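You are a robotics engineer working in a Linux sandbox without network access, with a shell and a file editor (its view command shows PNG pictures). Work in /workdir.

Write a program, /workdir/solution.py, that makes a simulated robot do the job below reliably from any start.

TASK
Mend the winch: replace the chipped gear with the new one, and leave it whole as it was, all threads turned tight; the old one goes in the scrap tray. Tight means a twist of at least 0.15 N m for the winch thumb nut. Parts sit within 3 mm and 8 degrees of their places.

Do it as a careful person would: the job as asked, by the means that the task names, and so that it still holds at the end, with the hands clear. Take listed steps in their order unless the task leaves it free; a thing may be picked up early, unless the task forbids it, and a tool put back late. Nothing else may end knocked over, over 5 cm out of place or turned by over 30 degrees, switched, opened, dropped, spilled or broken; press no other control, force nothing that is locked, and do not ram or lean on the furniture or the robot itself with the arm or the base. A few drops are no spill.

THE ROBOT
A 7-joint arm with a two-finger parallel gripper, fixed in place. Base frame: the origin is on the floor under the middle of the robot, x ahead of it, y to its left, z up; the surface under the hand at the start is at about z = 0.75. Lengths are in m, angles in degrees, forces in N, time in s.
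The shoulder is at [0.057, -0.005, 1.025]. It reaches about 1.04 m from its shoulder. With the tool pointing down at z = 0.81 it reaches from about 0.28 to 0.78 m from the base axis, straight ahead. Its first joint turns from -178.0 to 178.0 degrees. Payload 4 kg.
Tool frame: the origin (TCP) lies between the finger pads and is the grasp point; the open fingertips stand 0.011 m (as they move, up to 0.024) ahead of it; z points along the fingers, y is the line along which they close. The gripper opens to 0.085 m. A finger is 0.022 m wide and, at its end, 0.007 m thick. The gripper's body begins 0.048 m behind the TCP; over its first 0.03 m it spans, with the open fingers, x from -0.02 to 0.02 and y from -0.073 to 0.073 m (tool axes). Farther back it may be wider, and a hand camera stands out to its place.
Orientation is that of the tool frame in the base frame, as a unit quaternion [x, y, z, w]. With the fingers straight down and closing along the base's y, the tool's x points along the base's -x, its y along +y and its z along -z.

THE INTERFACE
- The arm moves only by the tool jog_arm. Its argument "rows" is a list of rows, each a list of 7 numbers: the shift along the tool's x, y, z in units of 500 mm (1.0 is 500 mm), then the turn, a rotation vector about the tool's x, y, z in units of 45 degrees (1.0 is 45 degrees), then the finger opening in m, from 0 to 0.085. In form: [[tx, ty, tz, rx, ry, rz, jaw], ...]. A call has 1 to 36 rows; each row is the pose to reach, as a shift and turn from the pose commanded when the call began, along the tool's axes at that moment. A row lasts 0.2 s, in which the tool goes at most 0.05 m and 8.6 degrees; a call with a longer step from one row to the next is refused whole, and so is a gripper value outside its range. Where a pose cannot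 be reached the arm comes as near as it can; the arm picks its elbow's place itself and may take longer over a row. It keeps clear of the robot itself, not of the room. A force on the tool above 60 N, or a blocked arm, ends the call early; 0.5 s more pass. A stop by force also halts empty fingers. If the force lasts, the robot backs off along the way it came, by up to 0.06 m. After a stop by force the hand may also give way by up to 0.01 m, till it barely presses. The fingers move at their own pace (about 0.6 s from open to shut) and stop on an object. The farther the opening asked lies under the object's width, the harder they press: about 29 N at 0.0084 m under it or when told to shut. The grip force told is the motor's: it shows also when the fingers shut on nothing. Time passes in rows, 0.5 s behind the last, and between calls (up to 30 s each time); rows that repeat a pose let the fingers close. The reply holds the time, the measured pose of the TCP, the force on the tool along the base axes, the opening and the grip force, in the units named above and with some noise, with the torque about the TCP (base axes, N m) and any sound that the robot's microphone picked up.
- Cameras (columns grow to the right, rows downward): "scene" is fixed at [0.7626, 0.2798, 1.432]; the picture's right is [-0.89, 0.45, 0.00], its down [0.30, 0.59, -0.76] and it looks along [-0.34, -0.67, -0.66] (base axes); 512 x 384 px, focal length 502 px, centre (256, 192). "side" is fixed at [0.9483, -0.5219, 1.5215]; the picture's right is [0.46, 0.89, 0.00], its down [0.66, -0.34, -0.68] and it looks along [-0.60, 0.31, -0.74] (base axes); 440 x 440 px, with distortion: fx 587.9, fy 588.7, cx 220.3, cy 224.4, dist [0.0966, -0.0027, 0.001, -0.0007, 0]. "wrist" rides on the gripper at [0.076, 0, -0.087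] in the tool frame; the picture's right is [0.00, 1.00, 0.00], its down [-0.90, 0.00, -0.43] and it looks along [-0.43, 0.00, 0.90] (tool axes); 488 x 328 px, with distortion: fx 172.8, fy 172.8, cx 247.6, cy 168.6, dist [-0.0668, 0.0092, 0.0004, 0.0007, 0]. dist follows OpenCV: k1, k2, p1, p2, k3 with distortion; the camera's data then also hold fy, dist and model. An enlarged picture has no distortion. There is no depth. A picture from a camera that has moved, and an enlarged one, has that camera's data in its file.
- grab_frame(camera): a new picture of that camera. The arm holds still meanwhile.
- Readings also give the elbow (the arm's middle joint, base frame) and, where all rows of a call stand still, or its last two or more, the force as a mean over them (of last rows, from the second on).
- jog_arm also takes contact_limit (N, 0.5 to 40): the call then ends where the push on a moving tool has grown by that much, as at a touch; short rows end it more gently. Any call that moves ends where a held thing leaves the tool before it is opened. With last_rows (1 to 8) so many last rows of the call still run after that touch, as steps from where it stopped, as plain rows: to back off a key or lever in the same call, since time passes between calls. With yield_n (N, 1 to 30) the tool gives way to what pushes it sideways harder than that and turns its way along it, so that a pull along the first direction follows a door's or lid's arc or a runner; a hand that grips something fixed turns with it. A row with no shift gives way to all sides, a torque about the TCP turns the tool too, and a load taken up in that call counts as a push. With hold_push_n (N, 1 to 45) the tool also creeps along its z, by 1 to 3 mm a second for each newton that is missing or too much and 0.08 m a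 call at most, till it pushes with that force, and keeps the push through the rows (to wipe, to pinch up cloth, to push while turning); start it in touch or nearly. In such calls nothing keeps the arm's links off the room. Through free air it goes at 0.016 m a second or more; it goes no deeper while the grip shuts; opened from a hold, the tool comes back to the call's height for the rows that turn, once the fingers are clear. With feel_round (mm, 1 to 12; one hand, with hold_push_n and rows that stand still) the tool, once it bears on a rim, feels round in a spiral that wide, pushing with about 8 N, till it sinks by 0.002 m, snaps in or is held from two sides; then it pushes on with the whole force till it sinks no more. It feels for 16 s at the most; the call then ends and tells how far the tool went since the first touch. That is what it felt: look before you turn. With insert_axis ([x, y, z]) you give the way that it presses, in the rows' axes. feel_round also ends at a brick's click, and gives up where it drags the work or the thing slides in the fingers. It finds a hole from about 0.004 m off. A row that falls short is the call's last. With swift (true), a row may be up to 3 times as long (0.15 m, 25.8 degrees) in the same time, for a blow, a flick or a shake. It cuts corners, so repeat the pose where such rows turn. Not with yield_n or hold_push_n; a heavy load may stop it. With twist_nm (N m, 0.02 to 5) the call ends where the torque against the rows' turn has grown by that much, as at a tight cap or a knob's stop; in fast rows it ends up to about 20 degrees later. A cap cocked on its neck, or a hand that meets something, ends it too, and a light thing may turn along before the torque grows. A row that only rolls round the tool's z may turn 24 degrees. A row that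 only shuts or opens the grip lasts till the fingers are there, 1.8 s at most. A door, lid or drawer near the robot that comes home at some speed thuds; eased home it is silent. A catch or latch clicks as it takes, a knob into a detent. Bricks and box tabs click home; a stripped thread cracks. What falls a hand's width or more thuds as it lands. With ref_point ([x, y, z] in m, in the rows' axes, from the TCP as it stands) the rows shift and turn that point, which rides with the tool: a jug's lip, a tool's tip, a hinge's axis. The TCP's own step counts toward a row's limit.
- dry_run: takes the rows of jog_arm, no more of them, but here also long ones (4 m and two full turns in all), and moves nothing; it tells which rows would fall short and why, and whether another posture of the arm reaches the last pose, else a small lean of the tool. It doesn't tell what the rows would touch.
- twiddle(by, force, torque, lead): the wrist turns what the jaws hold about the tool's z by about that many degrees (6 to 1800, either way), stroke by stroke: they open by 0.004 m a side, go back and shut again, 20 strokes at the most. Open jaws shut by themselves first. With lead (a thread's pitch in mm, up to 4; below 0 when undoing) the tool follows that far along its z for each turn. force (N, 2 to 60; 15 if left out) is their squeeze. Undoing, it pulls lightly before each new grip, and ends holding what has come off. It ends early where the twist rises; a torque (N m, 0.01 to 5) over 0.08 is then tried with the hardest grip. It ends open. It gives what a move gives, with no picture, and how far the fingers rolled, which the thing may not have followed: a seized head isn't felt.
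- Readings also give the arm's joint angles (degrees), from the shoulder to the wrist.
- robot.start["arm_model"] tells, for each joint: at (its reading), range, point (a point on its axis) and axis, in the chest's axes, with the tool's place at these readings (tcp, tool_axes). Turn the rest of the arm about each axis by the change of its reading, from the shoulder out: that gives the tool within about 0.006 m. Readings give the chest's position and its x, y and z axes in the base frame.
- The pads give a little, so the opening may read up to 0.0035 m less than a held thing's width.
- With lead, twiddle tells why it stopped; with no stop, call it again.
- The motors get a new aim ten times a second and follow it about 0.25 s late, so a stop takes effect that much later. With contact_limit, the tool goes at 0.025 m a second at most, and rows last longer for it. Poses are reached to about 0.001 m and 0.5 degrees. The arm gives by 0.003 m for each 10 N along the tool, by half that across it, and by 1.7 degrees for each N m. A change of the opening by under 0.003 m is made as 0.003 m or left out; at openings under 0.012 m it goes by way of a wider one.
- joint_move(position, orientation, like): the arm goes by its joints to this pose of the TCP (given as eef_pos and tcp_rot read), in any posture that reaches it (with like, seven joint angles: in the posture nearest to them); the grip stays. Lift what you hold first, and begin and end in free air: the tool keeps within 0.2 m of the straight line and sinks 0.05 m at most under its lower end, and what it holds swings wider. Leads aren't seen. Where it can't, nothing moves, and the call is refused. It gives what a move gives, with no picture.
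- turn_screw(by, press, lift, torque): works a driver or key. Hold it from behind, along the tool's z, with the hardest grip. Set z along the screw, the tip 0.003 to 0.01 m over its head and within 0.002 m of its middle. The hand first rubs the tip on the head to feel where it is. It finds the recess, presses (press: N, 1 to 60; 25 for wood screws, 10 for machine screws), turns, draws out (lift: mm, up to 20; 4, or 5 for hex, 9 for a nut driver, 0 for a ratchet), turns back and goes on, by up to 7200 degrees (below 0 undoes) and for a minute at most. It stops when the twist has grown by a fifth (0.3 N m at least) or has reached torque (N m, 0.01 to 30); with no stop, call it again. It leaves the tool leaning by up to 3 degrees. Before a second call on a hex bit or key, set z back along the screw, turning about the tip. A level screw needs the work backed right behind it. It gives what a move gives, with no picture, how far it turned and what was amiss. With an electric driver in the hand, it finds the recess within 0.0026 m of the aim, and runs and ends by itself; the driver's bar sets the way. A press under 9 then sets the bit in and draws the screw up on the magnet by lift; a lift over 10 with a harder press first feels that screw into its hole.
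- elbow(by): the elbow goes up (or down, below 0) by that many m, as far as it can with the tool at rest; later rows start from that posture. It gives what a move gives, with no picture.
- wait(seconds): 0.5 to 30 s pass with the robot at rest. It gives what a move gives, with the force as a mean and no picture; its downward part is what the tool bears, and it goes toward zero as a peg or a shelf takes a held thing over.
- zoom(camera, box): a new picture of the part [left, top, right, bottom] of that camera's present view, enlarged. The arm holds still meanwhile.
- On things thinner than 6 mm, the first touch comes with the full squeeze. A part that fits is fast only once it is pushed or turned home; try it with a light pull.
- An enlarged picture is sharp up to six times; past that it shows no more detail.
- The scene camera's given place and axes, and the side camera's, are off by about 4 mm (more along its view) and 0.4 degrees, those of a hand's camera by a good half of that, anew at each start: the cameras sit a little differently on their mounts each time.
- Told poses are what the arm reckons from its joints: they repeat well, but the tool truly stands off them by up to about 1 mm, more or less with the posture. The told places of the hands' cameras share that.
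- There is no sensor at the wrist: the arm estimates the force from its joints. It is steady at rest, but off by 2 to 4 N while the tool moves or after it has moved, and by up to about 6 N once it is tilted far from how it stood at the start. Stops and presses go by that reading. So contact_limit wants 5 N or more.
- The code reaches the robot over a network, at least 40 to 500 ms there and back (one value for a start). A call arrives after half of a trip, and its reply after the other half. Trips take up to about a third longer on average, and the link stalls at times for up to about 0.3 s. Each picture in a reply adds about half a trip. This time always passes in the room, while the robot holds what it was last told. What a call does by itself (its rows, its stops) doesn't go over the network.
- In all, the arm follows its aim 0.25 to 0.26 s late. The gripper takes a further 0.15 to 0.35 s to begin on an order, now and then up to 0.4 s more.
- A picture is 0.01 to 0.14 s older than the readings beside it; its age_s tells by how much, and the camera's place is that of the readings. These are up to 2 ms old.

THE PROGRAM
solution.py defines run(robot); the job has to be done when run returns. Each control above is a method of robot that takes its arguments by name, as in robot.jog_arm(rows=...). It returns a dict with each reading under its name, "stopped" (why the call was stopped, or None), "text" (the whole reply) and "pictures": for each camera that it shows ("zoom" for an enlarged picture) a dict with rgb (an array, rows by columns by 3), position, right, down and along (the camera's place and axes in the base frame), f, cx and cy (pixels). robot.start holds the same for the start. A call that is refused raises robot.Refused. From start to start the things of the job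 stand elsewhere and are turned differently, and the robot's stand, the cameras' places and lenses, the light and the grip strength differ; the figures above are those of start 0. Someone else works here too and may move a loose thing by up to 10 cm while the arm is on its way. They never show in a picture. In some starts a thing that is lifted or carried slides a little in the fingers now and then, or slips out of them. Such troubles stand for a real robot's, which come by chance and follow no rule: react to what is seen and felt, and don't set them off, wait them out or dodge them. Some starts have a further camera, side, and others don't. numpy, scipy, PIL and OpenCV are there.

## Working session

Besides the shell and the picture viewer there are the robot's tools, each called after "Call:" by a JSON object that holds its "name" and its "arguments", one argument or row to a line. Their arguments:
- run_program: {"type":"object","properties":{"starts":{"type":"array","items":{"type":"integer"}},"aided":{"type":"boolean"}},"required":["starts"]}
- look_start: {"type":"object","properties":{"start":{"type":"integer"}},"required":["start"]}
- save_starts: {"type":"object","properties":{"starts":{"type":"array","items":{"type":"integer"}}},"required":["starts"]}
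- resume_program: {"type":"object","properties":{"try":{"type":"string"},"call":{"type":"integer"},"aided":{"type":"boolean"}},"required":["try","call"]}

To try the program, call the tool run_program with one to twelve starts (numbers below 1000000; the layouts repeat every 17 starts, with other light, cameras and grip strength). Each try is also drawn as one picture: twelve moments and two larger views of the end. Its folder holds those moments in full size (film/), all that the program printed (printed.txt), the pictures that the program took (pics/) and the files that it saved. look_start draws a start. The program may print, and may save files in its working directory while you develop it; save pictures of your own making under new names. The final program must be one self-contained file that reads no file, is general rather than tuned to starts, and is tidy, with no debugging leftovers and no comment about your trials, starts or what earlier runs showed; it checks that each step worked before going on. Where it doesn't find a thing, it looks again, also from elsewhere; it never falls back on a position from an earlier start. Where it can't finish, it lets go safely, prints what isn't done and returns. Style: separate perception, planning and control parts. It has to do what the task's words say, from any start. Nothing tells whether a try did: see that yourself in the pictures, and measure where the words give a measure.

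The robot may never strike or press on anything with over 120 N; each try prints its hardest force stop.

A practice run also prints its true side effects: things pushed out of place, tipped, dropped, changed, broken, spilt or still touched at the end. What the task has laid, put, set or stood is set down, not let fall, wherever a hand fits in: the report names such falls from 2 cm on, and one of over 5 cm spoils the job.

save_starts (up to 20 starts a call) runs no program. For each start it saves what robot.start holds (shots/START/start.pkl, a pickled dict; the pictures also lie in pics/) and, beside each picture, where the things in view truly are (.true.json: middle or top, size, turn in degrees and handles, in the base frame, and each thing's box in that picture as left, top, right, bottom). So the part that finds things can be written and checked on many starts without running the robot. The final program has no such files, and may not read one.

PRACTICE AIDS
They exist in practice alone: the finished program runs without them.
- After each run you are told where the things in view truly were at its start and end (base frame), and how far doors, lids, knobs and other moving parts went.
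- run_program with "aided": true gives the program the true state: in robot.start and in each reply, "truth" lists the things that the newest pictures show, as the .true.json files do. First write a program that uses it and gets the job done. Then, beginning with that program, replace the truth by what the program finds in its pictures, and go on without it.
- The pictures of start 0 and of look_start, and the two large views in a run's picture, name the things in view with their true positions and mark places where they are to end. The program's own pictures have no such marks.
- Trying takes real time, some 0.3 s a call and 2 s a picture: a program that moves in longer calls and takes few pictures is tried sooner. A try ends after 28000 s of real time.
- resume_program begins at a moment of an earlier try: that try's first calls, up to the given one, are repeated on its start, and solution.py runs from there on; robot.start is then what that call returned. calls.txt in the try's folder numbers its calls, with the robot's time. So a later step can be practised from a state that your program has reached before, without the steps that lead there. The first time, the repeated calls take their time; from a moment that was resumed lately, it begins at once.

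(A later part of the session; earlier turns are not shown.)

```bash
cd /workdir && cat dev/src/c_perception.py
```

```text
# ===================================================================================== perception

# Colour: (hue, how far off the hue may be, least saturation)
HUES = {"red": (357, 13, 0.33), "orange": (21, 9, 0.42), "yellow": (50, 12, 0.48),
        "green": (128, 32, 0.24), "blue": (219, 13, 0.33)}
LABELS = {colour: number for number, colour in enumerate([None, *HUES, "white"])}

# How far a fit may stray from its guess, as (x, y, z, turns about x, y, z).
STANDING = np.array([3, 3, 0.02, 0.01, 0.01, 3])
ON_A_PIN = np.array([0.3, 0.3, 3, 0.01, 0.01, 3])
IN_THE_HAND = np.array([3, 0.5, 3, 0.3, 4, 3])
NEARLY_KNOWN = np.array([1.5, 1.5, 0.3, 0.01, 0.01, 0.5])
LEVEL = np.array([5, 5, 5, 0.05, 0.05, 3])
ANY_WAY = np.array([3, 3, 3, 5, 5, 5])
CAMERA_MOUNT = np.array([2, 2, 2, 0.25, 0.25, 0.25])


def camera_pose(picture):
    axes = np.array([picture["right"], picture["down"], picture["along"]]).T
    return Pose(np.array(picture["position"]) * 1000, Rotation.from_matrix(axes).as_matrix())


def lens_matrix(picture):
    return np.array([[picture["f"], 0, picture["cx"] - 0.5],
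                     [0, picture.get("fy", picture["f"]), picture["cy"] - 0.5], [0, 0, 1]])


class View:
    """A picture with its camera. blockers are the (shape, pose) pairs that ride in front of it."""

    def __init__(self, picture, correction=Pose()):
        lens = lens_matrix(picture)
        self.rgb = np.ascontiguousarray(picture["rgb"], np.uint8)
        if picture.get("dist") is not None:
            self.rgb = cv2.undistort(self.rgb, lens, np.array(picture["dist"], float))
        self.focal, self.centre = lens.diagonal()[:2], lens[:2, 2]
        self.size = np.array(self.rgb.shape[1::-1])
        self.told = camera_pose(picture)
        self.pose = self.told * correction
        self.hand, self.blockers = None, []

    def from_hand(self):
        """The same view with the hand's frame as the outer frame."""
        view, back = copy.copy(self), self.hand.inv()
        view.pose, view.hand = back * self.pose, Pose()
        view.blockers = [(shape, back * pose) for shape, pose in self.blockers]
        return view

    def project(self, points):
        local = self.pose.inv()(points)
        return local[..., :2] / np.maximum(local[..., 2:], 1) * self.focal + self.centre

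    def contains(self, pixels, margin=0):
        return ((pixels >= margin) & (pixels <= self.size - 1 - margin)).all(-1)

    def ray(self, pixel):
        return self.pose.R @ np.r_[(pixel - self.centre) / self.focal, 1]

    def hit(self, pixel, height):
        """Where a pixel's ray meets a level plane."""
        ray = self.ray(pixel)
        return self.pose.p + ray * (height - self.pose.p[2]) / min(ray[2], -1e-3)

    def scale(self, point):
        """Pixels to the mm at a point."""
        return self.focal[0] / max(self.pose.inv()(point)[2], 1)

    @cached_property
    def smooth(self):
        return cv2.GaussianBlur(self.rgb.astype(np.float32), (0, 0), 0.8)

    @cached_property
    def labels(self):
        """The colour of each pixel. White is what is pale, and bluer than the bench around it."""
        hue, saturation, value = cv2.split(cv2.cvtColor(self.smooth / 255, cv2.COLOR_RGB2HSV))
        labels = np.zeros(hue.shape, np.uint8)
        reach = int(np.clip(40 * self.scale(self.hit(self.centre, BENCH_Z)), 9, 151)) | 1
        blue = self.smooth[..., 2]
        around = cv2.morphologyEx(blue, cv2.MORPH_OPEN, np.ones((reach, reach), np.uint8))
        around = np.maximum(around, cv2.blur(around, (reach, reach)))
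        labels[(saturation < 0.22) & (blue > 1.22 * around + 5)] = LABELS["white"]
        for colour, (middle, spread, least) in HUES.items():
            labels[(np.abs(wrap(hue - middle)) < spread) & (saturation > least) & (value > 0.1)] = LABELS[colour]
        return labels

    def painted(self, corner_sets):
        """The pixels within the outline of any of the sets of points."""
        canvas = np.zeros(self.size[::-1], np.uint8)
        for corners in corner_sets:
            if corners[:, 2].min() < self.pose.p[2] - 15:
                self.paint(canvas, corners, 1)
        return canvas > 0

    def paint(self, canvas, corners, value, origin=0):
        hull = cv2.convexHull(np.clip(self.project(corners) - origin, -9e3, 9e3).astype(np.float32))
        cv2.fillConvexPoly(canvas, np.round(hull * 16).astype(np.int32), value, shift=4)

    def unexplained(self, colour, solids):
        """The pixels of a colour that none of the solids accounts for."""
        known = self.painted(pose(slab.corners * [1.08, 1.08, 1]) for shape, pose in [*self.blockers, *solids]
                             for slab in shape.slabs if slab.colour == colour)
        return (self.labels == LABELS[colour]) & ~ndimage.binary_dilation(known, iterations=2)

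    def blobs(self, colour, solids=(), join=3):
        """Patches of a colour, as (middle, area in pixels)."""
        mask = cv2.morphologyEx(self.unexplained(colour, solids).astype(np.uint8), cv2.MORPH_CLOSE,
                                np.ones((join, join), np.uint8))
        _, _, stats, middles = cv2.connectedComponentsWithStats(mask)
        return list(zip(middles[1:], stats[1:, cv2.CC_STAT_AREA]))

    def covered(self, solids, floor):
        """The pixels in which the hand or the solids may cover what lies at a height."""
        slabs = (pose(slab.corners) for shape, pose in [*self.blockers, *solids] for slab in shape.slabs)
        return self.painted(corners for corners in slabs if corners[:, 2].max() > floor + 5)

    def overlap(self, shape, pose, covered):
        """How well the shape's colours match the picture (0 to 1), and the share of it in sight."""
        pixels = self.project(pose(shape.corners))
        margin = 0.15 * np.ptp(pixels, axis=0).min() + 2
        wanted = np.array([pixels.min(0) - margin, pixels.max(0) + margin])
        (left, top), (right, bottom) = window = np.clip(wanted, 0, self.size).astype(int)
        if right - left < 3 or bottom - top < 3:
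            return 0.0, 0.0
        canvas = np.zeros((bottom - top, right - left), np.uint8)
        upward = 1 if pose.inv()(self.pose.p)[2] > shape.middle[2] else -1
        for slab in sorted(shape.slabs, key=lambda slab: upward * (slab.low + slab.high)):
            self.paint(canvas, pose(slab.corners), LABELS[slab.colour], window[0])
        seen = ~covered[top:bottom, left:right]
        expected, found = canvas[seen], self.labels[top:bottom, left:right][seen]
        matches = [np.sum((expected == label) & (found == label)) / max(np.sum((expected == label) | (found == label)), 1)
                   for label in {LABELS[slab.colour] for slab in shape.slabs if slab.colour}]
        in_frame = canvas.size / np.prod(wanted[1] - wanted[0])
        return np.mean(matches), in_frame * np.count_nonzero(expected) / max(np.count_nonzero(canvas), 1)

    @cached_property
    def contrast(self):
        """The picture on a scale where a step tells the ratio of two colours."""
        levels = np.log(self.smooth + 20)
        return levels - 0.4 * levels.mean(2, keepdims=True)

    def visible_edges(self, shape, pose, solids):
        """The shape's edge points that are in sight, and the direction across each in the picture."""
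        points, directions = pose(shape.edges[0]), shape.edges[1] @ pose.R.T
        shown = self.contains(self.project(points), 3)
        for solid, place in [(shape, pose), *self.blockers, *solids]:
            shown[shown] = ~solid.hides(place.inv()(points[shown]), place.inv()(self.pose.p))
        points = points[shown]
        along = unit(self.project(points + 0.1 * directions[shown]) - self.project(points))
        return points, along[:, ::-1] * [1, -1]

    def slopes(self, blur):
        """Structure tensor (xx, xy, yy) of the picture, scaled to tell the height of a step."""
        image = cv2.GaussianBlur(self.contrast, (0, 0), blur)
        down, right = (2.5 * blur * slope for slope in np.gradient(image, axis=(0, 1)))
        return np.stack([(right * right).sum(2), (right * down).sum(2), (down * down).sum(2)], -1)

    def nearest_edges(self, pixels, normals, reach):
        """For the best edge along each normal: how far off it lies in pixels, how clear it is (0 to
        1) and how far its step is one of brightness (-1 to 1)."""
        steps = span(reach + 1.5, 0.5)
        spots = (pixels[:, None] + steps[:, None] * normals[:, None]).astype(np.float32)
        profile = cv2.remap(self.smooth, spots[..., 0], spots[..., 1], cv2.INTER_CUBIC,
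                            borderMode=cv2.BORDER_REPLICATE)
        rises = (profile[:, 2:] - profile[:, :-2]) / (profile.mean(1, keepdims=True) + 20)
        slope = np.linalg.norm(rises - 0.4 * rises.mean(2, keepdims=True), axis=2)
        before, here, after, steps = slope[:, :-2], slope[:, 1:-1], slope[:, 2:], steps[2:-2]
        merit = (here >= before) * (here > after) * np.minimum(here, 0.25) * np.exp(-(steps / reach) ** 2)
        best = np.arange(len(merit)), merit.argmax(1)
        bend = np.minimum(before[best] - 2 * here[best] + after[best], -1e-6)
        clarity = (merit[best] > 0) * np.clip((here[best] - 0.015) / 0.06, 0, 1)
        offsets = (steps[best[1]] + 0.25 * (before[best] - after[best]) / bend) * (clarity > 0)
        return offsets, clarity, np.tanh(8 * rises[:, 1:-1][best].mean(1))


def best_by_edges(view, shape, poses, shifts, solids=()):
    """Of the poses, each tried at all the shifts, the one whose edges show best."""
    slopes = view.slopes(max(1.0, 0.45 * view.scale(poses[0].p)))
    best = (-1.0, poses[0])
    for pose in poses:
        points, normals = view.visible_edges(shape, pose, solids)
        if len(points) < 20:
            continue
        stride = 1 + len(points) // 400
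        x, y = normals[::stride].T
        pixels = np.clip(np.round(view.project(points[::stride] + shifts[:, None])), 0, view.size - 1).astype(int)
        xx, xy, yy = np.moveaxis(slopes[pixels[..., 1], pixels[..., 0]], -1, 0)
        across = np.maximum(xx * x * x + 2 * xy * x * y + yy * y * y, 0)
        scores = np.clip(np.sqrt(across) - np.sqrt(np.maximum(xx + yy - across, 0)), 0, 0.25).mean(1)
        if scores.max() > best[0]:
            best = (scores.max(), pose.moved(shifts[scores.argmax()]))
    return best[1]


def fit_edges(views, shape, guess, slack, solids=(), mount_slack=np.full(6, 1e-4)):
    """Least-squares fit of a shape to the edges in the views. Gives its pose, the share of its
    edges that were found, and the correction of the camera's mount. The last unknown of the fit is
    how far bright things bleed into dark ones."""
    change, prior = np.zeros(13), np.diag(1 / np.r_[slack, mount_slack, 0.5] ** 2)
    pose, correction, views = guess, Pose(), [(copy.copy(view), view.pose) for view in views]
    for reach_mm in (1.2, 1.2, 0.8, 0.6, 0.5):
        normal, pull, found = prior.copy(), -prior @ change, [np.zeros(1)]
        for view, told in views:
            view.pose = told * correction
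            points, normals = view.visible_edges(shape, pose, solids)
            if len(points) < 20:
                continue
            reach = max(reach_mm * view.scale(pose.p), 1.5)
            offsets, clarity, bright = view.nearest_edges(view.project(points), normals, reach)
            offsets -= bright * change[12]
            local = view.pose.inv()(points)
            flat = normals * view.focal / local[:, 2:]
            rates = np.c_[flat, -(flat * local[:, :2]).sum(1) / local[:, 2]]
            outer = rates @ view.pose.R.T
            rows = np.c_[outer, np.radians(np.cross(points - pose.p, outer)),
                         -rates, -np.radians(np.cross(local, rates)), bright]
            weights = 0.5 * clarity / (1 + (offsets / (0.4 * reach)) ** 2)
            normal += rows.T @ (rows * weights[:, None])
            pull += rows.T @ (offsets * weights)
            found.append((clarity > 0.2) & (np.abs(offsets) < 0.6 * reach))
        change += np.linalg.solve(normal, pull)
        pose, correction = guess.moved(change[:3], change[3:6]), Pose().moved(change[6:9], change[9:12])
    return pose, np.concatenate(found).mean(), correction


def climb(score, pose, moves, scales):
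    """Improves a pose by trying each move (shift and turn) both ways, in ever smaller steps."""
    best = score(pose)
    for scale in scales:
        for _ in range(6):
            before = best
            for move, sign in itertools.product(moves, (scale, -scale)):
                other = pose.moved(sign * move[:3], sign * move[3:])
                value = score(other)
                if value > best:
                    best, pose = value, other
            if best == before:
                break
    return best, pose


def colour_score(views, shape, solids, floor):
    """A function that tells how well a pose of the shape matches the colours in the views."""
    covered = [view.covered(solids, floor) & ~view.unexplained(shape.colour, solids) for view in views]

    def score(pose):
        matches, shares = np.array([view.overlap(shape, pose, mask) for view, mask in zip(views, covered)]).T
        return matches @ shares / max(shares.sum(), 0.5)
    return score


def sightings(views, shape, floor, solids):
    """Places where the views show a patch that suits the shape, as (place, how many views do)."""
    groups = []
    for view in views:
        for middle, area in view.blobs(shape.colour, solids):
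            place = view.hit(middle, floor + 12)
            if 0.1 < area / view.scale(place) ** 2 / shape.footprint < 4:
                near = [group for group in groups if level_distance(np.mean(group, axis=0), place) < 30]
                if near:
                    near[0].append(place)
                else:
                    groups.append([place])
    return [(np.mean(group, axis=0), min(len(group), len(views))) for group in groups]


def find_tray(views, places, floor, solids):
    """The best (match, pose) of the scrap tray at any of the places."""
    score = colour_score(views, TRAY, solids, floor)
    guesses = [max((Pose.upright(place, yaw).at_height(floor) for yaw in range(0, 180, 10)), key=score)
               for place in places]
    return max((climb(score, guess, np.eye(6)[[0, 1, 5]], (8, 4, 2, 1)) for guess in guesses if score(guess) > 0.12),
               key=lambda item: item[0], default=(0.0, None))


def find_whole_winch(view):
    """The best (match, pose) of the whole winch in a view, by way of its two nuts."""
    score = colour_score([view], WHOLE_WINCH, (), BENCH_Z)
    nuts = [view.hit(middle, BENCH_Z + NUT_Z + 10) for middle, area in view.blobs(NUT.colour) if area > 12]
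    guesses = [Pose.upright((one + other) / 2, bearing(one - other)).at_height(BENCH_Z)
               for one, other in itertools.permutations(nuts, 2)
               if abs(np.linalg.norm(one - other) - np.ptp(STUDS_X)) < 20]
    return climb(score, max(guesses, key=score), np.eye(6)[[0, 1, 5]], (4, 2, 1)) if guesses else (0.0, None)


def yaw_choices(shape, pose, unknown):
    """The turns of a part about its own axis that are worth trying."""
    if shape is BAR and unknown:
        turns = np.r_[span(4, 0.8), span(4, 0.8) + 180]
    elif shape in (BAR, FRAME, WHOLE_WINCH):
        turns = span(2.4 if unknown else 0.8, 0.8)
    else:
        turns = {GEAR: span(7.5, 2.5), DRUM: span(7, 2.3), MOTOR: span(18, 3)}.get(shape, [0])
    return [pose * Pose.turned(z=turn) for turn in turns]


def with_pinion_phase(view, shape, pose, solids):
    """A gear's wheel looks the same tooth after tooth; its pinion tells which tooth is which."""
    if shape is not GEAR:
        return pose
    turns = [pose * Pose.turned(z=turn) for turn in np.arange(-90, 90, 360 / WHEEL_TEETH)]
    return best_by_edges(view, Shape([GEAR.slabs[1], GEAR.slabs[2]]), turns, np.zeros((1, 3)), solids)


def pinpoint(view, shape, guess, solids, slack=STANDING, reach=(7, 7, 0)):
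    """The exact pose of an upright thing near a guess, and the share of its edges that show."""
    shifts = lattice(span(reach[0], 1), span(reach[1], 1), span(reach[2], 2))
    pose = best_by_edges(view, shape, yaw_choices(shape, guess, reach[0] > 2), shifts, solids)
    pose = with_pinion_phase(view, shape, fit_edges([view], shape, pose, slack, solids)[0], solids)
    return fit_edges([view], shape, pose, slack, solids)[:2]


def patch_middle(views, shape, near, solids):
    """The middle in space of the largest patch of the shape's colour around a point."""
    normal, pull = 0.002 * np.eye(3), 0.002 * near
    for view in views:
        scale, aim = view.scale(near), view.project(near)
        blobs = [(area / (1 + (np.linalg.norm(middle - aim) / scale / 40) ** 2), middle)
                 for middle, area in view.blobs(shape.colour, solids, int(6 * scale) | 1)
                 if area / scale ** 2 > 0.08 * shape.footprint]
        if blobs:
            ray = unit(view.ray(max(blobs, key=lambda blob: blob[0])[1]))
            across = np.eye(3) - np.outer(ray, ray)
            normal, pull = normal + across, pull + across @ view.pose.p
    return np.linalg.solve(normal, pull)


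def attitudes(shape):
    """Turns that cover the ways in which a part may lie, but for lying the other way up."""
    if shape is BAR:
        return [Pose.turned(z=yaw) * Pose.turned(y=slope) * Pose.turned(x=roll)
                for yaw, slope, roll in lattice(range(0, 180, 10), span(45, 15), (0, 45, 90, 135))]
    return [Pose.turned(z=yaw) * Pose.turned(y=tilt) for tilt in range(0, 91, 18)
            for yaw in np.linspace(0, 360, 1 + int(20 * np.sin(np.radians(tilt))), endpoint=False)]


def find_lying(views, shape, near, solids, bench_z):
    """A part near a point, however it lies: its pose, how well its colours match and the share of
    its edges that show."""
    middle, to_foot = patch_middle(views, shape, near, solids), Pose(-shape.middle)
    middle[2] = np.clip(middle[2], bench_z + 3, bench_z + 100)
    colours = colour_score(views, shape, solids, middle[2])

    def score(centred):
        pose = centred * to_foot
        return colours(pose) - 0.03 * max(bench_z - 1 - pose(shape.corners)[:, 2].min(), 0)

    def refined(centred, scales):
        levers = [8, shape.radius, shape.radius] if shape is BAR else [shape.radius] * 2
        turns = [np.r_[0, 0, 0, np.degrees(axis / lever)] for axis, lever in zip(centred.R.T, levers)]
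        return climb(score, centred, [*np.eye(6)[:3], *turns], scales)

    guesses = sorted((Pose(middle, turn.R) for turn in attitudes(shape)), key=lambda pose: -colours(pose * to_foot))
    over = Pose.turned(z=180) if shape is BAR else Pose.turned(x=180)
    found = [refined(guess * side, (4, 2))
             for guess in guesses[:3] for side in ([Pose()] if shape is BAR else [Pose(), over])]
    best = max(found, key=lambda item: item[0])[1]
    fits = []
    for centred in (best, best * over):
        pose = refined(centred, (2, 1, 0.5))[1] * to_foot
        pose = best_by_edges(views[0], shape, yaw_choices(shape, pose, False), np.zeros((1, 3)), solids)
        pose = with_pinion_phase(views[0], shape, fit_edges(views, shape, pose, ANY_WAY, solids)[0], solids)
        pose, share, _ = fit_edges(views, shape, pose, ANY_WAY, solids)
        fits.append((pose, score(pose * to_foot.inv()), share))
    pose, match, share = max(fits, key=lambda fit: fit[1] + fit[2])
    if shape is BAR and pose.tilt > 90:
        pose = pose * to_foot.inv() * Pose.turned(x=180) * to_foot
    return pose, match, share


def measure_grip(view, shape, guess):
    """How a part sits in the hand, and the share of its edges that show."""
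    view, pivot = view.from_hand(), Pose(UP * -18)
    pitches = [pivot.moved(turn=(0, pitch, 0)) * pivot.inv() * guess for pitch in span(21, 3)]
    poses = [pose for pitched in pitches for pose in yaw_choices(shape, pitched, False)]
    fits = []
    for pose in (guess, best_by_edges(view, shape, poses, lattice(span(7, 1), [0], np.arange(-10, 5, 1.5)))):
        pose = fit_edges([view], shape, pose, IN_THE_HAND)[0]
        fits.append(fit_edges([view], shape, pose, IN_THE_HAND)[:2])
    return max(fits, key=lambda fit: fit[1])


def bench_tones(view, points):
    """Warmth, greenness and log brightness of the picture at the points; nan where they are hidden."""
    pixels = view.project(points)
    columns, rows = np.moveaxis(np.clip(np.round(pixels), 0, view.size - 1).astype(int), -1, 0)
    red, green, blue = np.moveaxis(view.smooth[rows, columns], -1, 0)
    total = red + green + blue + 1
    tones = np.stack([(red - blue) / total, (2 * green - red - blue) / total, np.log(total)], -1)
    tones[~view.contains(pixels, 2) | view.covered((), points[..., 2].min())[rows, columns]] = np.nan
    return tones


def bare_bench(views, points, sample):
    """Which of the points some view shows to be bare bench, as it looks at most sample points."""
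    bare = np.zeros(points.shape[:-1], bool)
    for view in views:
        reference = bench_tones(view, sample)
        if np.isfinite(reference[:, 0]).sum() > 20:
            off = np.nan_to_num(bench_tones(view, points) - np.nanmedian(reference, axis=0), nan=9)
            bare |= ((off > [-0.03, -0.035, -0.8]) & (off < [0.07, 0.035, 0.4])).all(-1)
    return bare


class HandCamera:
    """Takes enlarged pictures from the hand and knows how the camera truly sits on it."""

    def __init__(self, robot, arm):
        self.robot, self.arm = robot, arm
        self.frame = robot.start["pictures"]["wrist"]
        self.size = np.array(self.frame["rgb"].shape[1::-1], float)
        self.mount = arm.pose.inv() * camera_pose(self.frame)
        self.correction = Pose()

    def look(self, points=None, margin=10):
        """A view that just holds the points and a margin in mm; with none, all there is to see."""
        middle, size = self.size / 2, self.size
        if points is not None:
            local = (self.arm.pose * self.mount).inv()(points)
            local[:, 2] = np.maximum(local[:, 2], 0.6 * np.linalg.norm(local[:, :2], axis=1))
            pixels = cv2.projectPoints(local, np.zeros(3), np.zeros(3), lens_matrix(self.frame),
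                                       np.array(self.frame.get("dist", np.zeros(5)), float))[0][:, 0]
            extent = np.ptp(pixels, axis=0) + 2 * margin * self.frame["f"] / local[:, 2].mean()
            size = self.size * np.clip((extent / self.size).max(), 1 / 6, 1)
            middle = np.clip((pixels.min(0) + pixels.max(0)) / 2, size / 2, self.size - size / 2)
        reply = self.robot.zoom(camera="wrist", box=np.r_[middle - size / 2, middle + size / 2].tolist())
        view = View(reply["pictures"]["zoom"], self.correction)
        view.hand = view.told * self.mount.inv()
        view.blockers = [(hand_shape(round(self.arm.opening)), view.hand)]
        return view

    def calibrate(self, views, winch):
        """Finds the mount's error from views of the whole winch, all round and from two heights.
        Gives the winch's pose and the share of its edges that show."""
        apart = [pinpoint(view, WHOLE_WINCH, winch, (), LEVEL, (9, 9, 4))[0] for view in views]
        winch = Pose.upright(np.mean([pose.p for pose in apart], axis=0),
                             winch.yaw + np.mean([wrap(pose.yaw - winch.yaw) for pose in apart]))
        shifts = [(winch.p - pose.p) @ view.pose.R for pose, view in zip(apart, views)]
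        rest = Pose(np.mean(shifts, axis=0))
        for _ in range(2):
            self.correction = self.correction * rest
            for view in views:
                view.pose = view.told * self.correction
            winch, share, rest = fit_edges(views, WHOLE_WINCH, winch, LEVEL, mount_slack=CAMERA_MOUNT)
        self.correction = self.correction * rest
        return winch, share

    def raise_by(self, height):
        """Moves the camera along the hand, the one error that views from all round cannot show."""
        self.correction = self.correction.moved(self.mount.R.T @ UP * height)
```

```bash
cd /workdir && cat dev/src/d_planning.py
```

```text
# ======================================================================================= planning

FREE_HEIGHT = 116.0  # the empty hand travels this far over the bench
CARRY_HEIGHT = 36.0  # a part is carried low, but over anything loose that may have been moved
CLUTTER_HEIGHT = 110.0  # taken for everything on the bench that is not known
SHOULDER = np.array([57.0, -3.0, 1025.0])
UPPER_ARM, FOREARM, HAND_LENGTH = 421.0, 314.0, 310.0
REACH = (280.0, 722.0)  # from the shoulder to the wrist
WRIST_RANGE = 150.0
LEANS = np.vstack([lattice([0], np.arange(-60, 43, 6), [0]), lattice([-46, 46], [0], [0])])  # that the bench allows


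def wrist_angle(hand):
    """About what the last joint reads at a pose of the hand."""
    return wrap(hand.yaw - bearing(hand.p))


def reachable(points, hand):
    """At which of the points the arm can hold the TCP, with the hand turned as it is."""
    wrists = points + HAND_LENGTH * hand.R[:, 2] - SHOULDER
    distances = np.linalg.norm(wrists, axis=-1)
    droop = np.arccos(np.clip((distances ** 2 + FOREARM ** 2 - UPPER_ARM ** 2) / (2 * distances * FOREARM), -1, 1))
    slope = np.arcsin(wrists[..., 2] / distances) - droop
    outward = unit(wrists * [1, 1, 0]) @ hand.R[:, 2]
    bend = np.degrees(np.arccos(-np.cos(slope) * outward - np.sin(slope) * hand.R[2, 2]))
    return ((REACH[0] < distances) & (distances < REACH[1]) & (bend < 110)
            & (np.abs(wrap(hand.yaw - bearing(points.T))) <= WRIST_RANGE - 0.35 * hand.tilt))


def within_reach(point, spare=0.0):
    """The nearest point at the same height that the upright hand can get to."""
    offset = point + UP * HAND_LENGTH - SHOULDER
    distance = np.linalg.norm(offset[:2])
    wanted = np.clip(distance, REACH[0] + spare, np.sqrt(REACH[1] ** 2 - offset[2] ** 2) - spare)
    return point + offset * [1, 1, 0] * (wanted / distance - 1)


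def route(start, target, step, wrist=None):
    """Poses on the way to a target, near enough for one to be taken in each row. The hand turns the
    way round that keeps the wrist within its range."""
    shift, lean = target.p - start.p, target.lean - start.lean
    turn = (wrap(bearing(target.p) - bearing(start.p)) + wrist_angle(target)
            - (wrist_angle(start) if wrist is None else wrist))
    count = int(max(np.linalg.norm(shift) / step, (abs(turn) + np.linalg.norm(lean)) / 7.5)) + 1
    return [Pose.upright(start.p + share * shift, start.yaw + share * turn) * Pose.turned(*(start.lean + share * lean))
            for share in np.arange(1, count + 1) / count]


class Bench:
    """What is known to be where."""

    CELL, HALF = 2.0, 360.0

    def __init__(self):
        self.z = BENCH_Z
        self.winch, self.tray = Thing("winch", FRAME), Thing("scrap tray", TRAY)
        self.motor = Thing("motor pinion", MOTOR, (MOTOR_X, DECK_Z))
        self.nuts = [Thing(f"{which} thumb nut", NUT, (x, NUT_Z), STUD_TIP_Z, NUT_HOLDS, 3.0)
                     for which, x in zip(("first", "second"), STUDS_X)]
        self.bar = Thing("bridge bar", BAR, (0, BAR_Z), STUD_TIP_Z, BAR_HOLDS, 1.7)
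        self.drum = Thing("drum gear", DRUM, (DRUM_X, DECK_Z), SHAFT_TIP_Z, DRUM_HOLDS, 18.0)
        self.old, self.new = (Thing(name, GEAR, (GEAR_X, DECK_Z), SHAFT_TIP_Z, GEAR_HOLDS, 20.0)
                              for name in ("chipped gear", "new gear"))
        self.loose = [self.tray, self.new, self.old, self.drum, self.bar, *self.nuts]
        self.held = None
        self.origin, self.clutter = None, np.zeros((int(2 * self.HALF / self.CELL),) * 2, bool)

    def seat(self, part):
        return self.winch.pose * part.seat

    def set_whole_winch(self, pose):
        self.winch.pose, self.winch.lost, self.z, self.origin = pose, False, pose.p[2], pose.p[:2] - self.HALF
        for part in (self.motor, self.old, self.drum, self.bar, *self.nuts):
            part.pose, part.lost, part.mounted = self.seat(part), False, True

    def place(self, part, pose):
        """Notes where a part was found: on its pin, upright on the bench, or some other way."""
        on_winch = self.seat(part).inv() * pose
        part.mounted = bool(np.linalg.norm(on_winch.p[:2]) < 2.5 and on_winch.tilt < 5
                            and -3 < on_winch.p[2] < part.pin_z - part.seat.p[2]
                            and (part.shape is not BAR or abs(on_winch.yaw) < 2))
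        if part.mounted:
            pose = Pose.upright(pose.p, pose.yaw)
        elif pose.tilt < 8 and abs(pose.p[2] - self.z) < 2.5:
            pose = Pose.upright(pose.p, pose.yaw).at_height(self.z)
        part.pose, part.lost = pose, False

    def stands_on_bench(self, part):
        return part.pose.tilt < 0.1 and abs(part.pose.p[2] - self.z) < 1

    def in_tray(self, part):
        corners = (self.tray.pose.inv() * part.pose)(part.shape.corners)
        return (np.abs(corners[:, :2]) < TRAY.corners[:, :2].max(0)).all() and corners[:, 2].min() < TRAY_FLOOR + 3

    def solids(self, *but):
        return [(thing.shape, thing.pose) for thing in (self.winch, self.motor, *self.loose)
                if not thing.lost and thing is not self.held and thing not in but]

    def cells(self, points):
        """The map's cell under each point, as an index."""
        cells = np.clip(np.round((points[..., :2] - self.origin) / self.CELL), 0, len(self.clutter) - 1).astype(int)
        return cells[..., 0], cells[..., 1]

    def heights(self, *but):
        """How high the known things stand over each cell of the map."""
        heights = np.zeros(self.clutter.shape, np.float32)
        slabs = [pose(slab.corners) for shape, pose in self.solids(*but) for slab in shape.slabs]
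        for corners in sorted(slabs, key=lambda corners: corners[:, 2].max()):
            hull = cv2.convexHull(np.column_stack(self.cells(corners)[::-1]).astype(np.int32))
            cv2.fillConvexPoly(heights, hull, float(corners[:, 2].max() - self.z))
        return heights

    def relief(self, *but):
        return np.maximum(self.heights(*but), self.clutter * CLUTTER_HEIGHT)

    def map_clutter(self, views):
        """Marks all that is neither bare bench nor a known thing, the bench's edge included."""
        known = ndimage.binary_dilation(self.heights() > 0, iterations=9)
        cells = np.moveaxis(np.indices(known.shape), 0, -1)
        points = np.dstack([self.origin + cells * self.CELL, np.full(known.shape, self.z)])
        sample = np.vstack([trace(rectangle(168 + gap, 72 + gap), 0, 8)[0] for gap in (60, 110, 160)])
        free = known | bare_bench(views, points, self.winch.pose(sample))
        free = ndimage.binary_opening(~ndimage.binary_opening(~free, np.ones((2, 2))), iterations=4)
        regions = ndimage.label(free)[0]
        self.clutter = regions != regions[self.cells(self.winch.pose.p)]

    def keep_off(self, point):
        """Marks the bench around a point as taken."""
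        self.clutter[self.cells(point + lattice(span(20, 1), span(20, 1), [0]))] = True


class Room:
    """Tells how much room there is, sideways, around points over the bench."""

    LEVEL = 2.0

    def __init__(self, bench, relief):
        self.bench = bench
        self.gaps = np.stack([self.distances(relief > level)
                              for level in np.arange(0, CLUTTER_HEIGHT + 3, self.LEVEL)])

    def distances(self, taken):
        return np.minimum(cv2.distanceTransform((~taken).astype(np.uint8), cv2.DIST_L2, 5), 99) * self.bench.CELL

    def gap(self, points):
        """The least gap over the last axis of the points."""
        levels = np.clip((points[..., 2] - self.bench.z - 1) // self.LEVEL, 0, len(self.gaps) - 1).astype(int)
        return self.gaps[(levels, *self.bench.cells(points))].min(-1)


def plan_crossing(bench, start, target, points, least):
    """Waypoints to over a pose, as low as points that ride with the hand allow, given how far above
    the bench they must keep. A leaning hand straightens up for the way."""
    straight = [Pose.upright(within_reach(pose.at_height(bench.z + 160).p), pose.yaw)
                for pose in (start, target) if pose.tilt > 8]
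    stops = [pose.at_height(0) for pose in (start, *straight, target)]
    swept = np.vstack([pose(points) for one, other in zip(stops, stops[1:]) for pose in (one, *route(one, other, 10))])
    ground = np.maximum(ndimage.maximum_filter(bench.relief(), 9) + 8, least)
    height = bench.z + (ground[bench.cells(swept)] - swept[:, 2]).max()
    return [pose.at_height(height) for pose in stops[int(start.p[2] > height - 2):]]


def work_yaw(winch):
    """The hand's yaw for work on the winch: along it, the way round that suits the wrist."""
    return min((winch.yaw, winch.yaw + 180), key=lambda yaw: abs(wrist_angle(Pose.upright(winch.p, yaw))))


class Grasp:
    """A pose of the hand and the width on which it closes there. A part can be fitted from a
    working grasp."""

    def __init__(self, hand, width, working):
        self.hand, self.width, self.working = hand, width, working


def tried_before(part, hand):
    return sum(np.linalg.norm(hand.p - other.p) < 6 and np.linalg.norm(turn_vector(hand.R.T @ other.R)) < 25
               for other in part.grasps_tried)


def working_grasps(bench, part):
    """(merit, grasp) for taking a part that stands on the bench from straight above."""
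    winch, width, room = bench.winch.pose, part.holds[0].width, Room(bench, bench.relief(part))
    for turn in (0, 180) if part.shape is BAR else range(0, 360, 15):
        hand = Pose.upright(part.pose(UP * part.grip_z), (part.pose.yaw if part.shape is BAR else work_yaw(winch)) + turn)
        at_seat = Pose.upright(winch.p, winch.yaw + turn if part.shape is BAR else work_yaw(winch))
        gap = room.gap(hand(hand_skin(width)))
        if gap > 3 and reachable(hand.p, hand) and abs(wrist_angle(at_seat)) < WRIST_RANGE + 15:
            turning = abs(wrist_angle(hand) - wrist_angle(at_seat)) + 0.3 * abs(wrist_angle(at_seat))
            yield min(gap, 15) - 0.05 * turning - 8 * tried_before(part, hand), Grasp(hand, width, True)


def righting_lean(axis):
    """The lean of the hand that brings an axis in it nearest to upright, and the tilt that is left."""
    tilts = np.degrees(np.arccos(np.clip(turn_matrix(LEANS)[:, 2] @ axis, -1, 1)))
    best = np.argmin(tilts + 0.05 * np.linalg.norm(LEANS, axis=1))
    return Pose.turned(*LEANS[best]), tilts[best]


def hand_turns(part, hold):
    """The ways in which the hand may be turned for a hold, with its lean kept within bounds."""
    up = part.pose.R[2]
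    spins = (0, 180) if part.shape is BAR else bearing(up) + np.arange(0, 360, 15)
    for spin, pitch in lattice(spins, np.arange(-180, 180, 10)):
        hand = Pose(R=part.pose.R) * Pose.turned(z=spin) * Pose.turned(x=90 * hold.edgewise) * Pose.turned(y=pitch)
        if hand.tilt < 62 and hand.lean[1] < 44:
            yield hand


def any_grasps(bench, part):
    """(merit, grasp) for taking a part however it lies; the best can set it down nearly upright.
    The hand shuns clutter, but may feel its way in over it, since most of that is low."""
    room, clutter = Room(bench, bench.heights(part)), ndimage.binary_dilation(bench.clutter, iterations=3)
    for hold in part.holds:
        skin, tip = hand_skin(hold.width), fingertip_depth(hold.width)
        on_pad = lattice(span(8, 2), [0], (2, 3.5, 5, 7, 9, 12))
        cover = np.minimum(np.minimum(on_pad[:, 2], PAD_HALF_WIDTH - np.abs(on_pad[:, 0])), 6) - 0.1 * np.abs(on_pad[:, 0])
        along = span(30, 15) if part.shape is BAR else [0]
        for hand, x in itertools.product(hand_turns(part, hold), along):
            places = part.pose(hold.middle + [x, 0, 0]) - hand(on_pad - UP * tip)
            tips = places[:, None] + hand(skin[skin[:, 2] < 0])
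            fine = ((places[:, 2] + hand(skin)[:, 2].min() > bench.z + 1.2) & reachable(places, hand)
                    & reachable(places + 30 * hand.R[:, 2] + 90 * UP, hand)
                    & (part.pose.inv()(tips)[..., 2].min(1) > hold.floor))
            if not fine.any():
                continue
            points = places[fine, None] + hand(skin)
            gaps = np.minimum(room.gap(points), room.gap(points + 15 * hand.R[:, 2]))
            depths = (clutter[bench.cells(points)] * np.maximum(bench.z + CLUTTER_HEIGHT - points[..., 2], 0)).max(1)
            merits = 5 * cover[fine] + 4 * np.minimum(gaps, 8) - depths - 1000 * (gaps < 1.5)
            best = Pose(places[fine][merits.argmax()], hand.R)
            tilt = righting_lean(hand.R.T @ part.pose.R[:, 2])[1]
            yield (merits.max() - tilt - 0.15 * hand.tilt - 0.3 * abs(hand.lean[0]) - 0.2 * abs(x)
                   - 40 * tried_before(part, best)), Grasp(best, hold.width, False)


def plan_grasp(bench, part):
    """The best grasp for a part, a working one if there is any; None if the hand cannot get at it."""
    if part.mounted:
        hand = Pose.upright(part.pose(UP * part.grip_z), work_yaw(bench.winch.pose))
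        return Grasp(hand, part.holds[0].width, True)
    choices = list(working_grasps(bench, part)) if bench.stands_on_bench(part) else []
    choices = choices or [choice for choice in any_grasps(bench, part) if choice[0] > -500]
    return max(choices, key=lambda choice: choice[0])[1] if choices else None


def load_skin(part):
    """Points on the hand and on the part that it holds."""
    return np.vstack([hand_skin(part.width), part.grip(part.shape.skin), part.grip(part.shape.corners)])


def plan_parking(bench, start):
    """The hand's pose for setting the held part down as upright as it can: a short way off, clear of
    everything, far from the bench's edge and with room to take it again. None if there is none."""
    room, part = Room(bench, bench.relief()), bench.held
    lean, tilt = righting_lean(part.grip.R[:, 2])
    spots = bench.winch.pose(lattice(span(280, 10), span(280, 10), [0]))
    spots = spots[room.gap(spots[:, None]) > 20]
    margins = room.distances(bench.clutter)[bench.cells(spots)]
    costs = 0.15 * level_distance(spots, start.p) + 0.35 * np.maximum(130 - margins, 0)
    skin, foot, choices = hand_skin(part.width), part.grip(part.shape.skin[::2]), []
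    for turn in range(-180, 180, 30):
        hand = (Pose.turned(z=start.yaw + turn) * lean).at_height(-lean(load_skin(part))[:, 2].min())
        able = reachable(spots + hand.p, hand) & reachable(spots + hand.p + 90 * UP, hand)
        able = np.flatnonzero(able)[np.argsort(costs[able])[:500]]
        points = hand(skin)
        gaps = np.minimum(room.gap(spots[able, None] + hand(foot) * [1, 1, 0]), 30 if tilt < 10 else 70)
        hand_gaps = np.minimum(room.gap(spots[able, None] + points[points[:, 2] < CLUTTER_HEIGHT]), 20)
        turning = np.abs(wrap(hand.yaw - bearing(spots[able].T)) - wrist_angle(start))
        merits = gaps + hand_gaps - costs[able] - 0.12 * turning
        choices += [(merit, hand.moved(spot)) for merit, spot, gap
                    in zip(merits, spots[able], np.minimum(gaps, hand_gaps)) if gap >= 8]
    return max(choices, key=lambda choice: choice[0])[1] if choices else None


def meshing_turn(gear, first_tooth, teeth, driver):
    """The least turn of a gear that brings a gap to the facing tooth of the pinion that drives it."""
    toward = bearing(gear.p - driver.p)
    tooth = wrap(driver.yaw - toward, 360 / PINION_TEETH)
    wanted = toward + 180 - tooth * PINION_TEETH / teeth + 180 / teeth
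    return wrap(wanted - gear.yaw - first_tooth, 360 / teeth)


def plan_seating(bench, start):
    """The hand's pose that puts the held part on its seat."""
    part, grip, seat = bench.held, bench.held.grip, bench.seat(bench.held)
    if part.shape is NUT:
        wrist = np.clip(wrist_angle(start), -WRIST_RANGE, WRIST_RANGE)
        seat = Pose.upright(seat.p, bearing(seat.p) + wrist + grip.yaw)
    elif part.shape is not BAR:
        seat = Pose.upright(seat.p, work_yaw(bench.winch.pose) + grip.yaw)
        mesh = (WHEEL_FIRST_TOOTH, WHEEL_TEETH, bench.motor.pose) if part.shape is GEAR else (0, DRUM_TEETH, bench.new.pose)
        seat = seat.moved(turn=UP * meshing_turn(seat, *mesh))
    return seat * grip.inv()


def likely_places(bench, thing, views):
    """Where the views suggest that a lost thing may be, the likeliest place first."""
    last = (thing.pose or bench.winch.pose).p
    costs = [(level_distance(place, last) + 150 * bench.clutter[bench.cells(place)] - 25 * count, place)
             for place, count in sightings(views, thing.shape, bench.z, bench.solids())
             if level_distance(place, within_reach(place)) < 200]
    return [place for cost, place in sorted(costs, key=lambda item: item[0]) if cost < 450]


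def views_all_round(centre, offset=-20.0):
    """Four poses of the hand, a quarter turn apart, from which the camera looks down at a point."""
    centre = within_reach(centre, 20)
    return [Pose.upright(centre, bearing(centre) + turn) * Pose([offset, 0, 0]) for turn in (-135, -45, 45, 135)]
```

```bash
cd /workdir && sed -n 1,290p dev/src/e_control.py
```

```text
# ======================================================================================== control

class Trouble(Exception):
    """A step has not worked. It may be tried again after a fresh look."""


class Arm:
    """Moves the hand. Every move is reckoned from the measured pose."""

    FLIP = np.array([1.0, -1.0, -1.0])  # between the hand's axes and the tool's
    ROWS = 22  # in one call; they turn the hand by less than half a turn

    def __init__(self, robot):
        self.robot, self.reading = robot, robot.start
        self.jaw = min(self.opening, 85.0)
        self.load_width = None

    @property
    def pose(self):
        axes = Rotation.from_quat(self.reading["tcp_rot"]).as_matrix() * self.FLIP
        return Pose(np.array(self.reading["eef_pos"]) * 1000, axes)

    @property
    def opening(self):
        return self.reading["opening"] * 1000

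    @property
    def wrist(self):
        joint = self.reading["joint angles"][6]
        return joint + wrap(wrist_angle(self.pose) - joint)

    def _jog(self, steps, **options):
        """Runs (shift, turn) steps given in the hand's axes. True if nothing stopped them."""
        rows = [[*(self.FLIP * shift / 500).tolist(), *(self.FLIP * turn / 45).tolist(), self.jaw / 1000]
                for shift, turn in steps]
        self.reading = self.robot.jog_arm(rows=rows, **options)
        stopped = self.reading["stopped"] or ""
        if self.load_width and (self.opening < self.load_width / 2 or "left the tool" in stopped):
            self.load_width = None
            raise Trouble("the part has slipped out of the fingers")
        return not stopped

    def _glide(self, targets, step, **options):
        """Goes through the targets, with a row's rest at each so that no corner is cut."""
        path = route(self.pose, targets[0], step, self.wrist)
        for corner, target in zip(targets, targets[1:]):
            path += [corner, *route(corner, target, step)]
        for first in range(0, len(path), self.ROWS):
            poses = [self.pose.inv() * pose for pose in path[first:first + self.ROWS]]
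            if not self._jog([(pose.p, turn_vector(pose.R)) for pose in poses], **options):
                return False
        return True

    def go(self, *targets, step=40.0):
        if not self._glide(targets, step):
            raise Trouble(f"the arm was stopped: {self.reading['stopped']}")
        if np.linalg.norm(self.pose.p - targets[-1].p) > 20:
            raise Trouble("the arm cannot get there")

    def settle(self, target, point=(0, 0, 0), tries=6):
        """Corrects the pose till a point of the hand is as near its place as it gets."""
        for enough in np.linspace(0.8, 0.3, 6)[:tries][::-1]:
            here = self.pose
            error = target(point) - here(point)
            if np.abs(turn_vector(here.R.T @ target.R)).max() > 0.6:
                self.go(target, step=15)
            elif np.linalg.norm(error[:2]) > enough or abs(error[2]) > 1:
                self.go(here.moved(error), step=15)
            else:
                return
        if np.linalg.norm(self.pose.p - target.p) > 3:
            raise Trouble("the arm cannot reach the pose")

    def feel(self, shift, limit, step=5.0, sure=0.0):
        """Shifts the hand unless it meets something. A stop with more than sure to go has to repeat
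        itself to count. Gives the distance that is left."""
        way, goal, left = unit(shift), self.pose.p + shift, np.inf
        while not self._glide([self.pose.moved(way * ((goal - self.pose.p) @ way))], step, contact_limit=limit):
            before, left = left, (goal - self.pose.p) @ way
            if left < sure or before - left < 0.7:
                return left
        return 0.0

    def feel_to(self, height, limit, **options):
        return self.feel(UP * (height - self.pose.p[2]), limit, **options)

    def press(self, height, beyond=9.0):
        """Lowers the hand till it bears on something. Gives how far above a height that is."""
        self.feel_to(height - beyond, 7, step=2, sure=beyond + 1.2)
        return self.pose.p[2] - height

    def nudge(self, rise):
        """Asks for a short move up or down, so that the arm's give limits the force. Gives how far
        the hand has followed."""
        before = self.pose
        self.go(before.moved(UP * rise), step=2)
        return self.pose.p[2] - before.p[2]

    def feel_for_hole(self):
        """Feels round with a part that bears on the tip of its pin, and lets it sink."""
        self._jog([(0 * UP, 0 * UP)] * 2, hold_push_n=6, feel_round=2.5)

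    def set_jaw(self, opening):
        self.jaw, self.load_width = opening, None
        self._jog([(0 * UP, 0 * UP)])

    def roll(self, angle, jaw, step=23.0, **options):
        """Sets the fingers, then turns the hand about its own axis."""
        angles = np.linspace(0, angle, int(abs(angle) / step) + 2)
        self.jaw = jaw
        return self._jog([(0 * UP, UP * angle) for angle in angles], **options)

    def twist_tight(self, torque):
        """Turns a nut home with the wrist. True once it resists with the torque."""
        self.reading = self.robot.twiddle(by=240, force=30, torque=torque, lead=THREAD_PITCH)
        self.jaw = min(self.opening, 85.0)
        return "rose to the torque" in (self.reading["stopped"] or "")


class Lookout:
    """Takes the hand camera about, and keeps what is known of the bench up to date."""

    VANTAGES = [(0, 0, 210), (170, 0, 260), (-170, 0, 260), (0, 130, 300), (0, -130, 300)]

    def __init__(self, robot, arm, bench):
        self.robot, self.arm, self.bench = robot, arm, bench
        self.camera = HandCamera(robot, arm)

    def look(self, points=None, margin=10):
        """A view from the hand, in which the held part counts as being in the way."""
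        view, part = self.camera.look(points, margin), self.bench.held
        if part:
            view.blockers.append((part.shape, view.hand * part.grip))
        return view

    def look_round(self, centre, points=None, offset=-20.0):
        """Views from four sides, with the hand empty and at a height where it is free."""
        hands, views = views_all_round(centre, offset), []
        self.arm.jaw = 85
        for hand in hands if self.arm.wrist < 0 else hands[::-1]:
            self.arm.go(hand)
            views.append(self.look(points))
        return views

    def sight_winch(self):
        """A rough pose of the winch, from the fixed cameras or from wherever the hand has to go."""
        def rounds():
            yield [View(picture) for picture in self.robot.start["pictures"].values()]
            start = self.arm.pose
            for swing in (0, -40, -80, 40, 80):
                self.arm.go(Pose.turned(z=bearing(start.p) + swing) * Pose([500, 0, BENCH_Z + 330]))
                yield [self.look(), View(self.robot.grab_frame(camera="scene")["pictures"]["scene"])]

        for views in rounds():
            match, pose = max(map(find_whole_winch, views), key=lambda item: item[0])
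            if match > 0.3:
                self.arm.go(views_all_round(pose(UP * 210))[0])
                match, pose = find_whole_winch(self.look())
                if match > 0.4:
                    return pose
        raise Trouble("the winch is nowhere to be seen")

    def find_winch(self):
        """Finds the winch, calibrates the hand camera on it and feels how high it stands."""
        winch = self.sight_winch()
        views = [view for height in (270, 135) for view in self.look_round(winch(UP * height), winch(WHOLE_WINCH.corners))]
        winch, share = self.camera.calibrate(views, winch)
        if share < 0.45:
            raise Trouble("the winch does not show clearly")
        touching = Pose.upright(winch(UP * (NUT_Z + fingertip_depth(0))), work_yaw(winch))
        self.arm.jaw = 0
        self.arm.go(touching.moved(UP * 45))
        self.arm.settle(touching.moved(UP * 10))
        error = self.arm.press(touching.p[2], 14)
        self.arm.go(touching.moved(UP * 45))
        if abs(error) > 9:
            raise Trouble("the fingers did not meet the bar where it was seen")
        self.camera.raise_by(error)
        self.bench.set_whole_winch(winch.moved(UP * error))

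    def survey(self):
        """Checks that the loose things are where they were, seeks those that are not, and maps the
        free parts of the bench."""
        bench = self.bench
        views = self.look_round(bench.winch.pose(self.VANTAGES[0]))
        for thing in bench.loose:
            if not thing.lost and not thing.mounted:
                thing.lost = colour_score(views, thing.shape, bench.solids(thing), thing.pose.p[2])(thing.pose) < 0.5
        for thing in bench.loose:
            if thing.lost:
                self.search(thing, views)
        bench.map_clutter(views)

    def search(self, thing, views):
        """Seeks a lost thing in the views, and then from farther vantages."""
        tried = []
        for vantage in self.VANTAGES:
            views = views or self.look_round(self.bench.winch.pose(vantage))
            if thing is self.bench.tray and self.spot_tray(views):
                return
            for place in [] if thing is self.bench.tray else likely_places(self.bench, thing, views)[:3]:
                if all(level_distance(place, other) > 15 for other in tried):
                    tried.append(place)
                    if self.inspect(thing, place):
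                        return
            views = None
        raise Trouble(f"the {thing.name} is nowhere to be seen")

    def spot_tray(self, views):
        """Finds the scrap tray in the views. True if it shows."""
        bench = self.bench
        bench.tray.lost = True
        match, pose = find_tray(views, likely_places(bench, bench.tray, views), bench.z, bench.solids())
        if match > 0.55:
            bench.tray.pose, bench.tray.lost = pose, False
        return not bench.tray.lost

    def inspect(self, part, place):
        """Looks closely at a place from all round. True if the part is there, however it lies."""
        bench, half = self.bench, part.shape.radius + 30
        views = self.look_round(np.r_[place[:2], bench.z + 145], place + lattice([-half, half], [-half, half], [0, 30]), 15)
        pose, match, share = find_lying(views, part.shape, place, bench.solids(part), bench.z)
        part.lost = not (match > 0.5 and share > 0.5)
        if not part.lost:
            bench.place(part, pose)
        return not part.lost

    def locate(self, part):
        """Measures a part from over the place where it is thought to be."""
        if part.pose.tilt < 1:
            view = self.look(part.pose(part.shape.corners), 12)
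            reach = (2, 2, 0) if part.mounted else (7, 7, 0)
            pose, share = pinpoint(view, part.shape, part.pose, self.bench.solids(part), STANDING, reach)
            if share > 0.6:
                return self.bench.place(part, pose)
        if not self.inspect(part, part.pose(part.shape.middle)):
            raise Trouble(f"the {part.name} is not where it was")

    def remeasure(self, fixture):
        """Measures the winch, or its motor's pinion, anew if it shows clearly."""
        view = self.look(fixture.pose(fixture.shape.corners))
        slack = STANDING if fixture is self.bench.motor else NEARLY_KNOWN
        pose, share = pinpoint(view, fixture.shape, fixture.pose, self.bench.solids(fixture), slack, (2, 2, 0))
        if share > 0.5:
            fixture.pose = pose

    def height_on_pin(self, part):
        """How far above its seat a part stands, seen from over it; None if it does not show there."""
        seat = self.bench.seat(part)
        view = self.look(seat(part.shape.corners), 16)
        pose, share = pinpoint(view, part.shape, seat.moved(UP * 3), self.bench.solids(part), ON_A_PIN, (0, 0, 6))
        return pose.p[2] - seat.p[2] if share > 0.5 else None

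    def check_grip(self):
        """Measures how the held part sits in the fingers now."""
        part = self.bench.held
        view = self.camera.look((self.arm.pose * part.grip)(part.shape.corners), 10)
        grip, share = measure_grip(view, part.shape, part.grip)
        if share < 0.45:
            raise Trouble(f"the {part.name} does not show clearly in the fingers")
        part.grip = grip


class Job:
    """The repair, step by step."""

    TRIES = 6
    STROKE = 2 * WRIST_RANGE
    TIGHT = 0.2  # N m, a third more than is asked for

    def __init__(self, robot):
        self.robot, self.arm, self.bench = robot, Arm(robot), Bench()
        self.eyes = Lookout(robot, self.arm, self.bench)

    def steps(self):
        bench = self.bench
        return [("find the winch", self.eyes.find_winch), ("look over the bench", self.eyes.survey),
                *((f"take off the {part.name}", self.park, part) for part in (*bench.nuts, bench.bar, bench.drum)),
                ("put the chipped gear in the scrap tray", self.scrap, bench.old),
                *((f"fit the {part.name}", self.fit, part) for part in (bench.new, bench.drum, bench.bar)),
                *((f"screw the {nut.name} on tight", self.screw_on, nut) for nut in bench.nuts),
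                ("check that the chipped gear is still in the tray", self.check_scrap)]

    def run(self):
        steps = self.steps()
        while steps and self.attempt(*steps[0]):
            steps.pop(0)
        try:
            self.free_the_hand()
```

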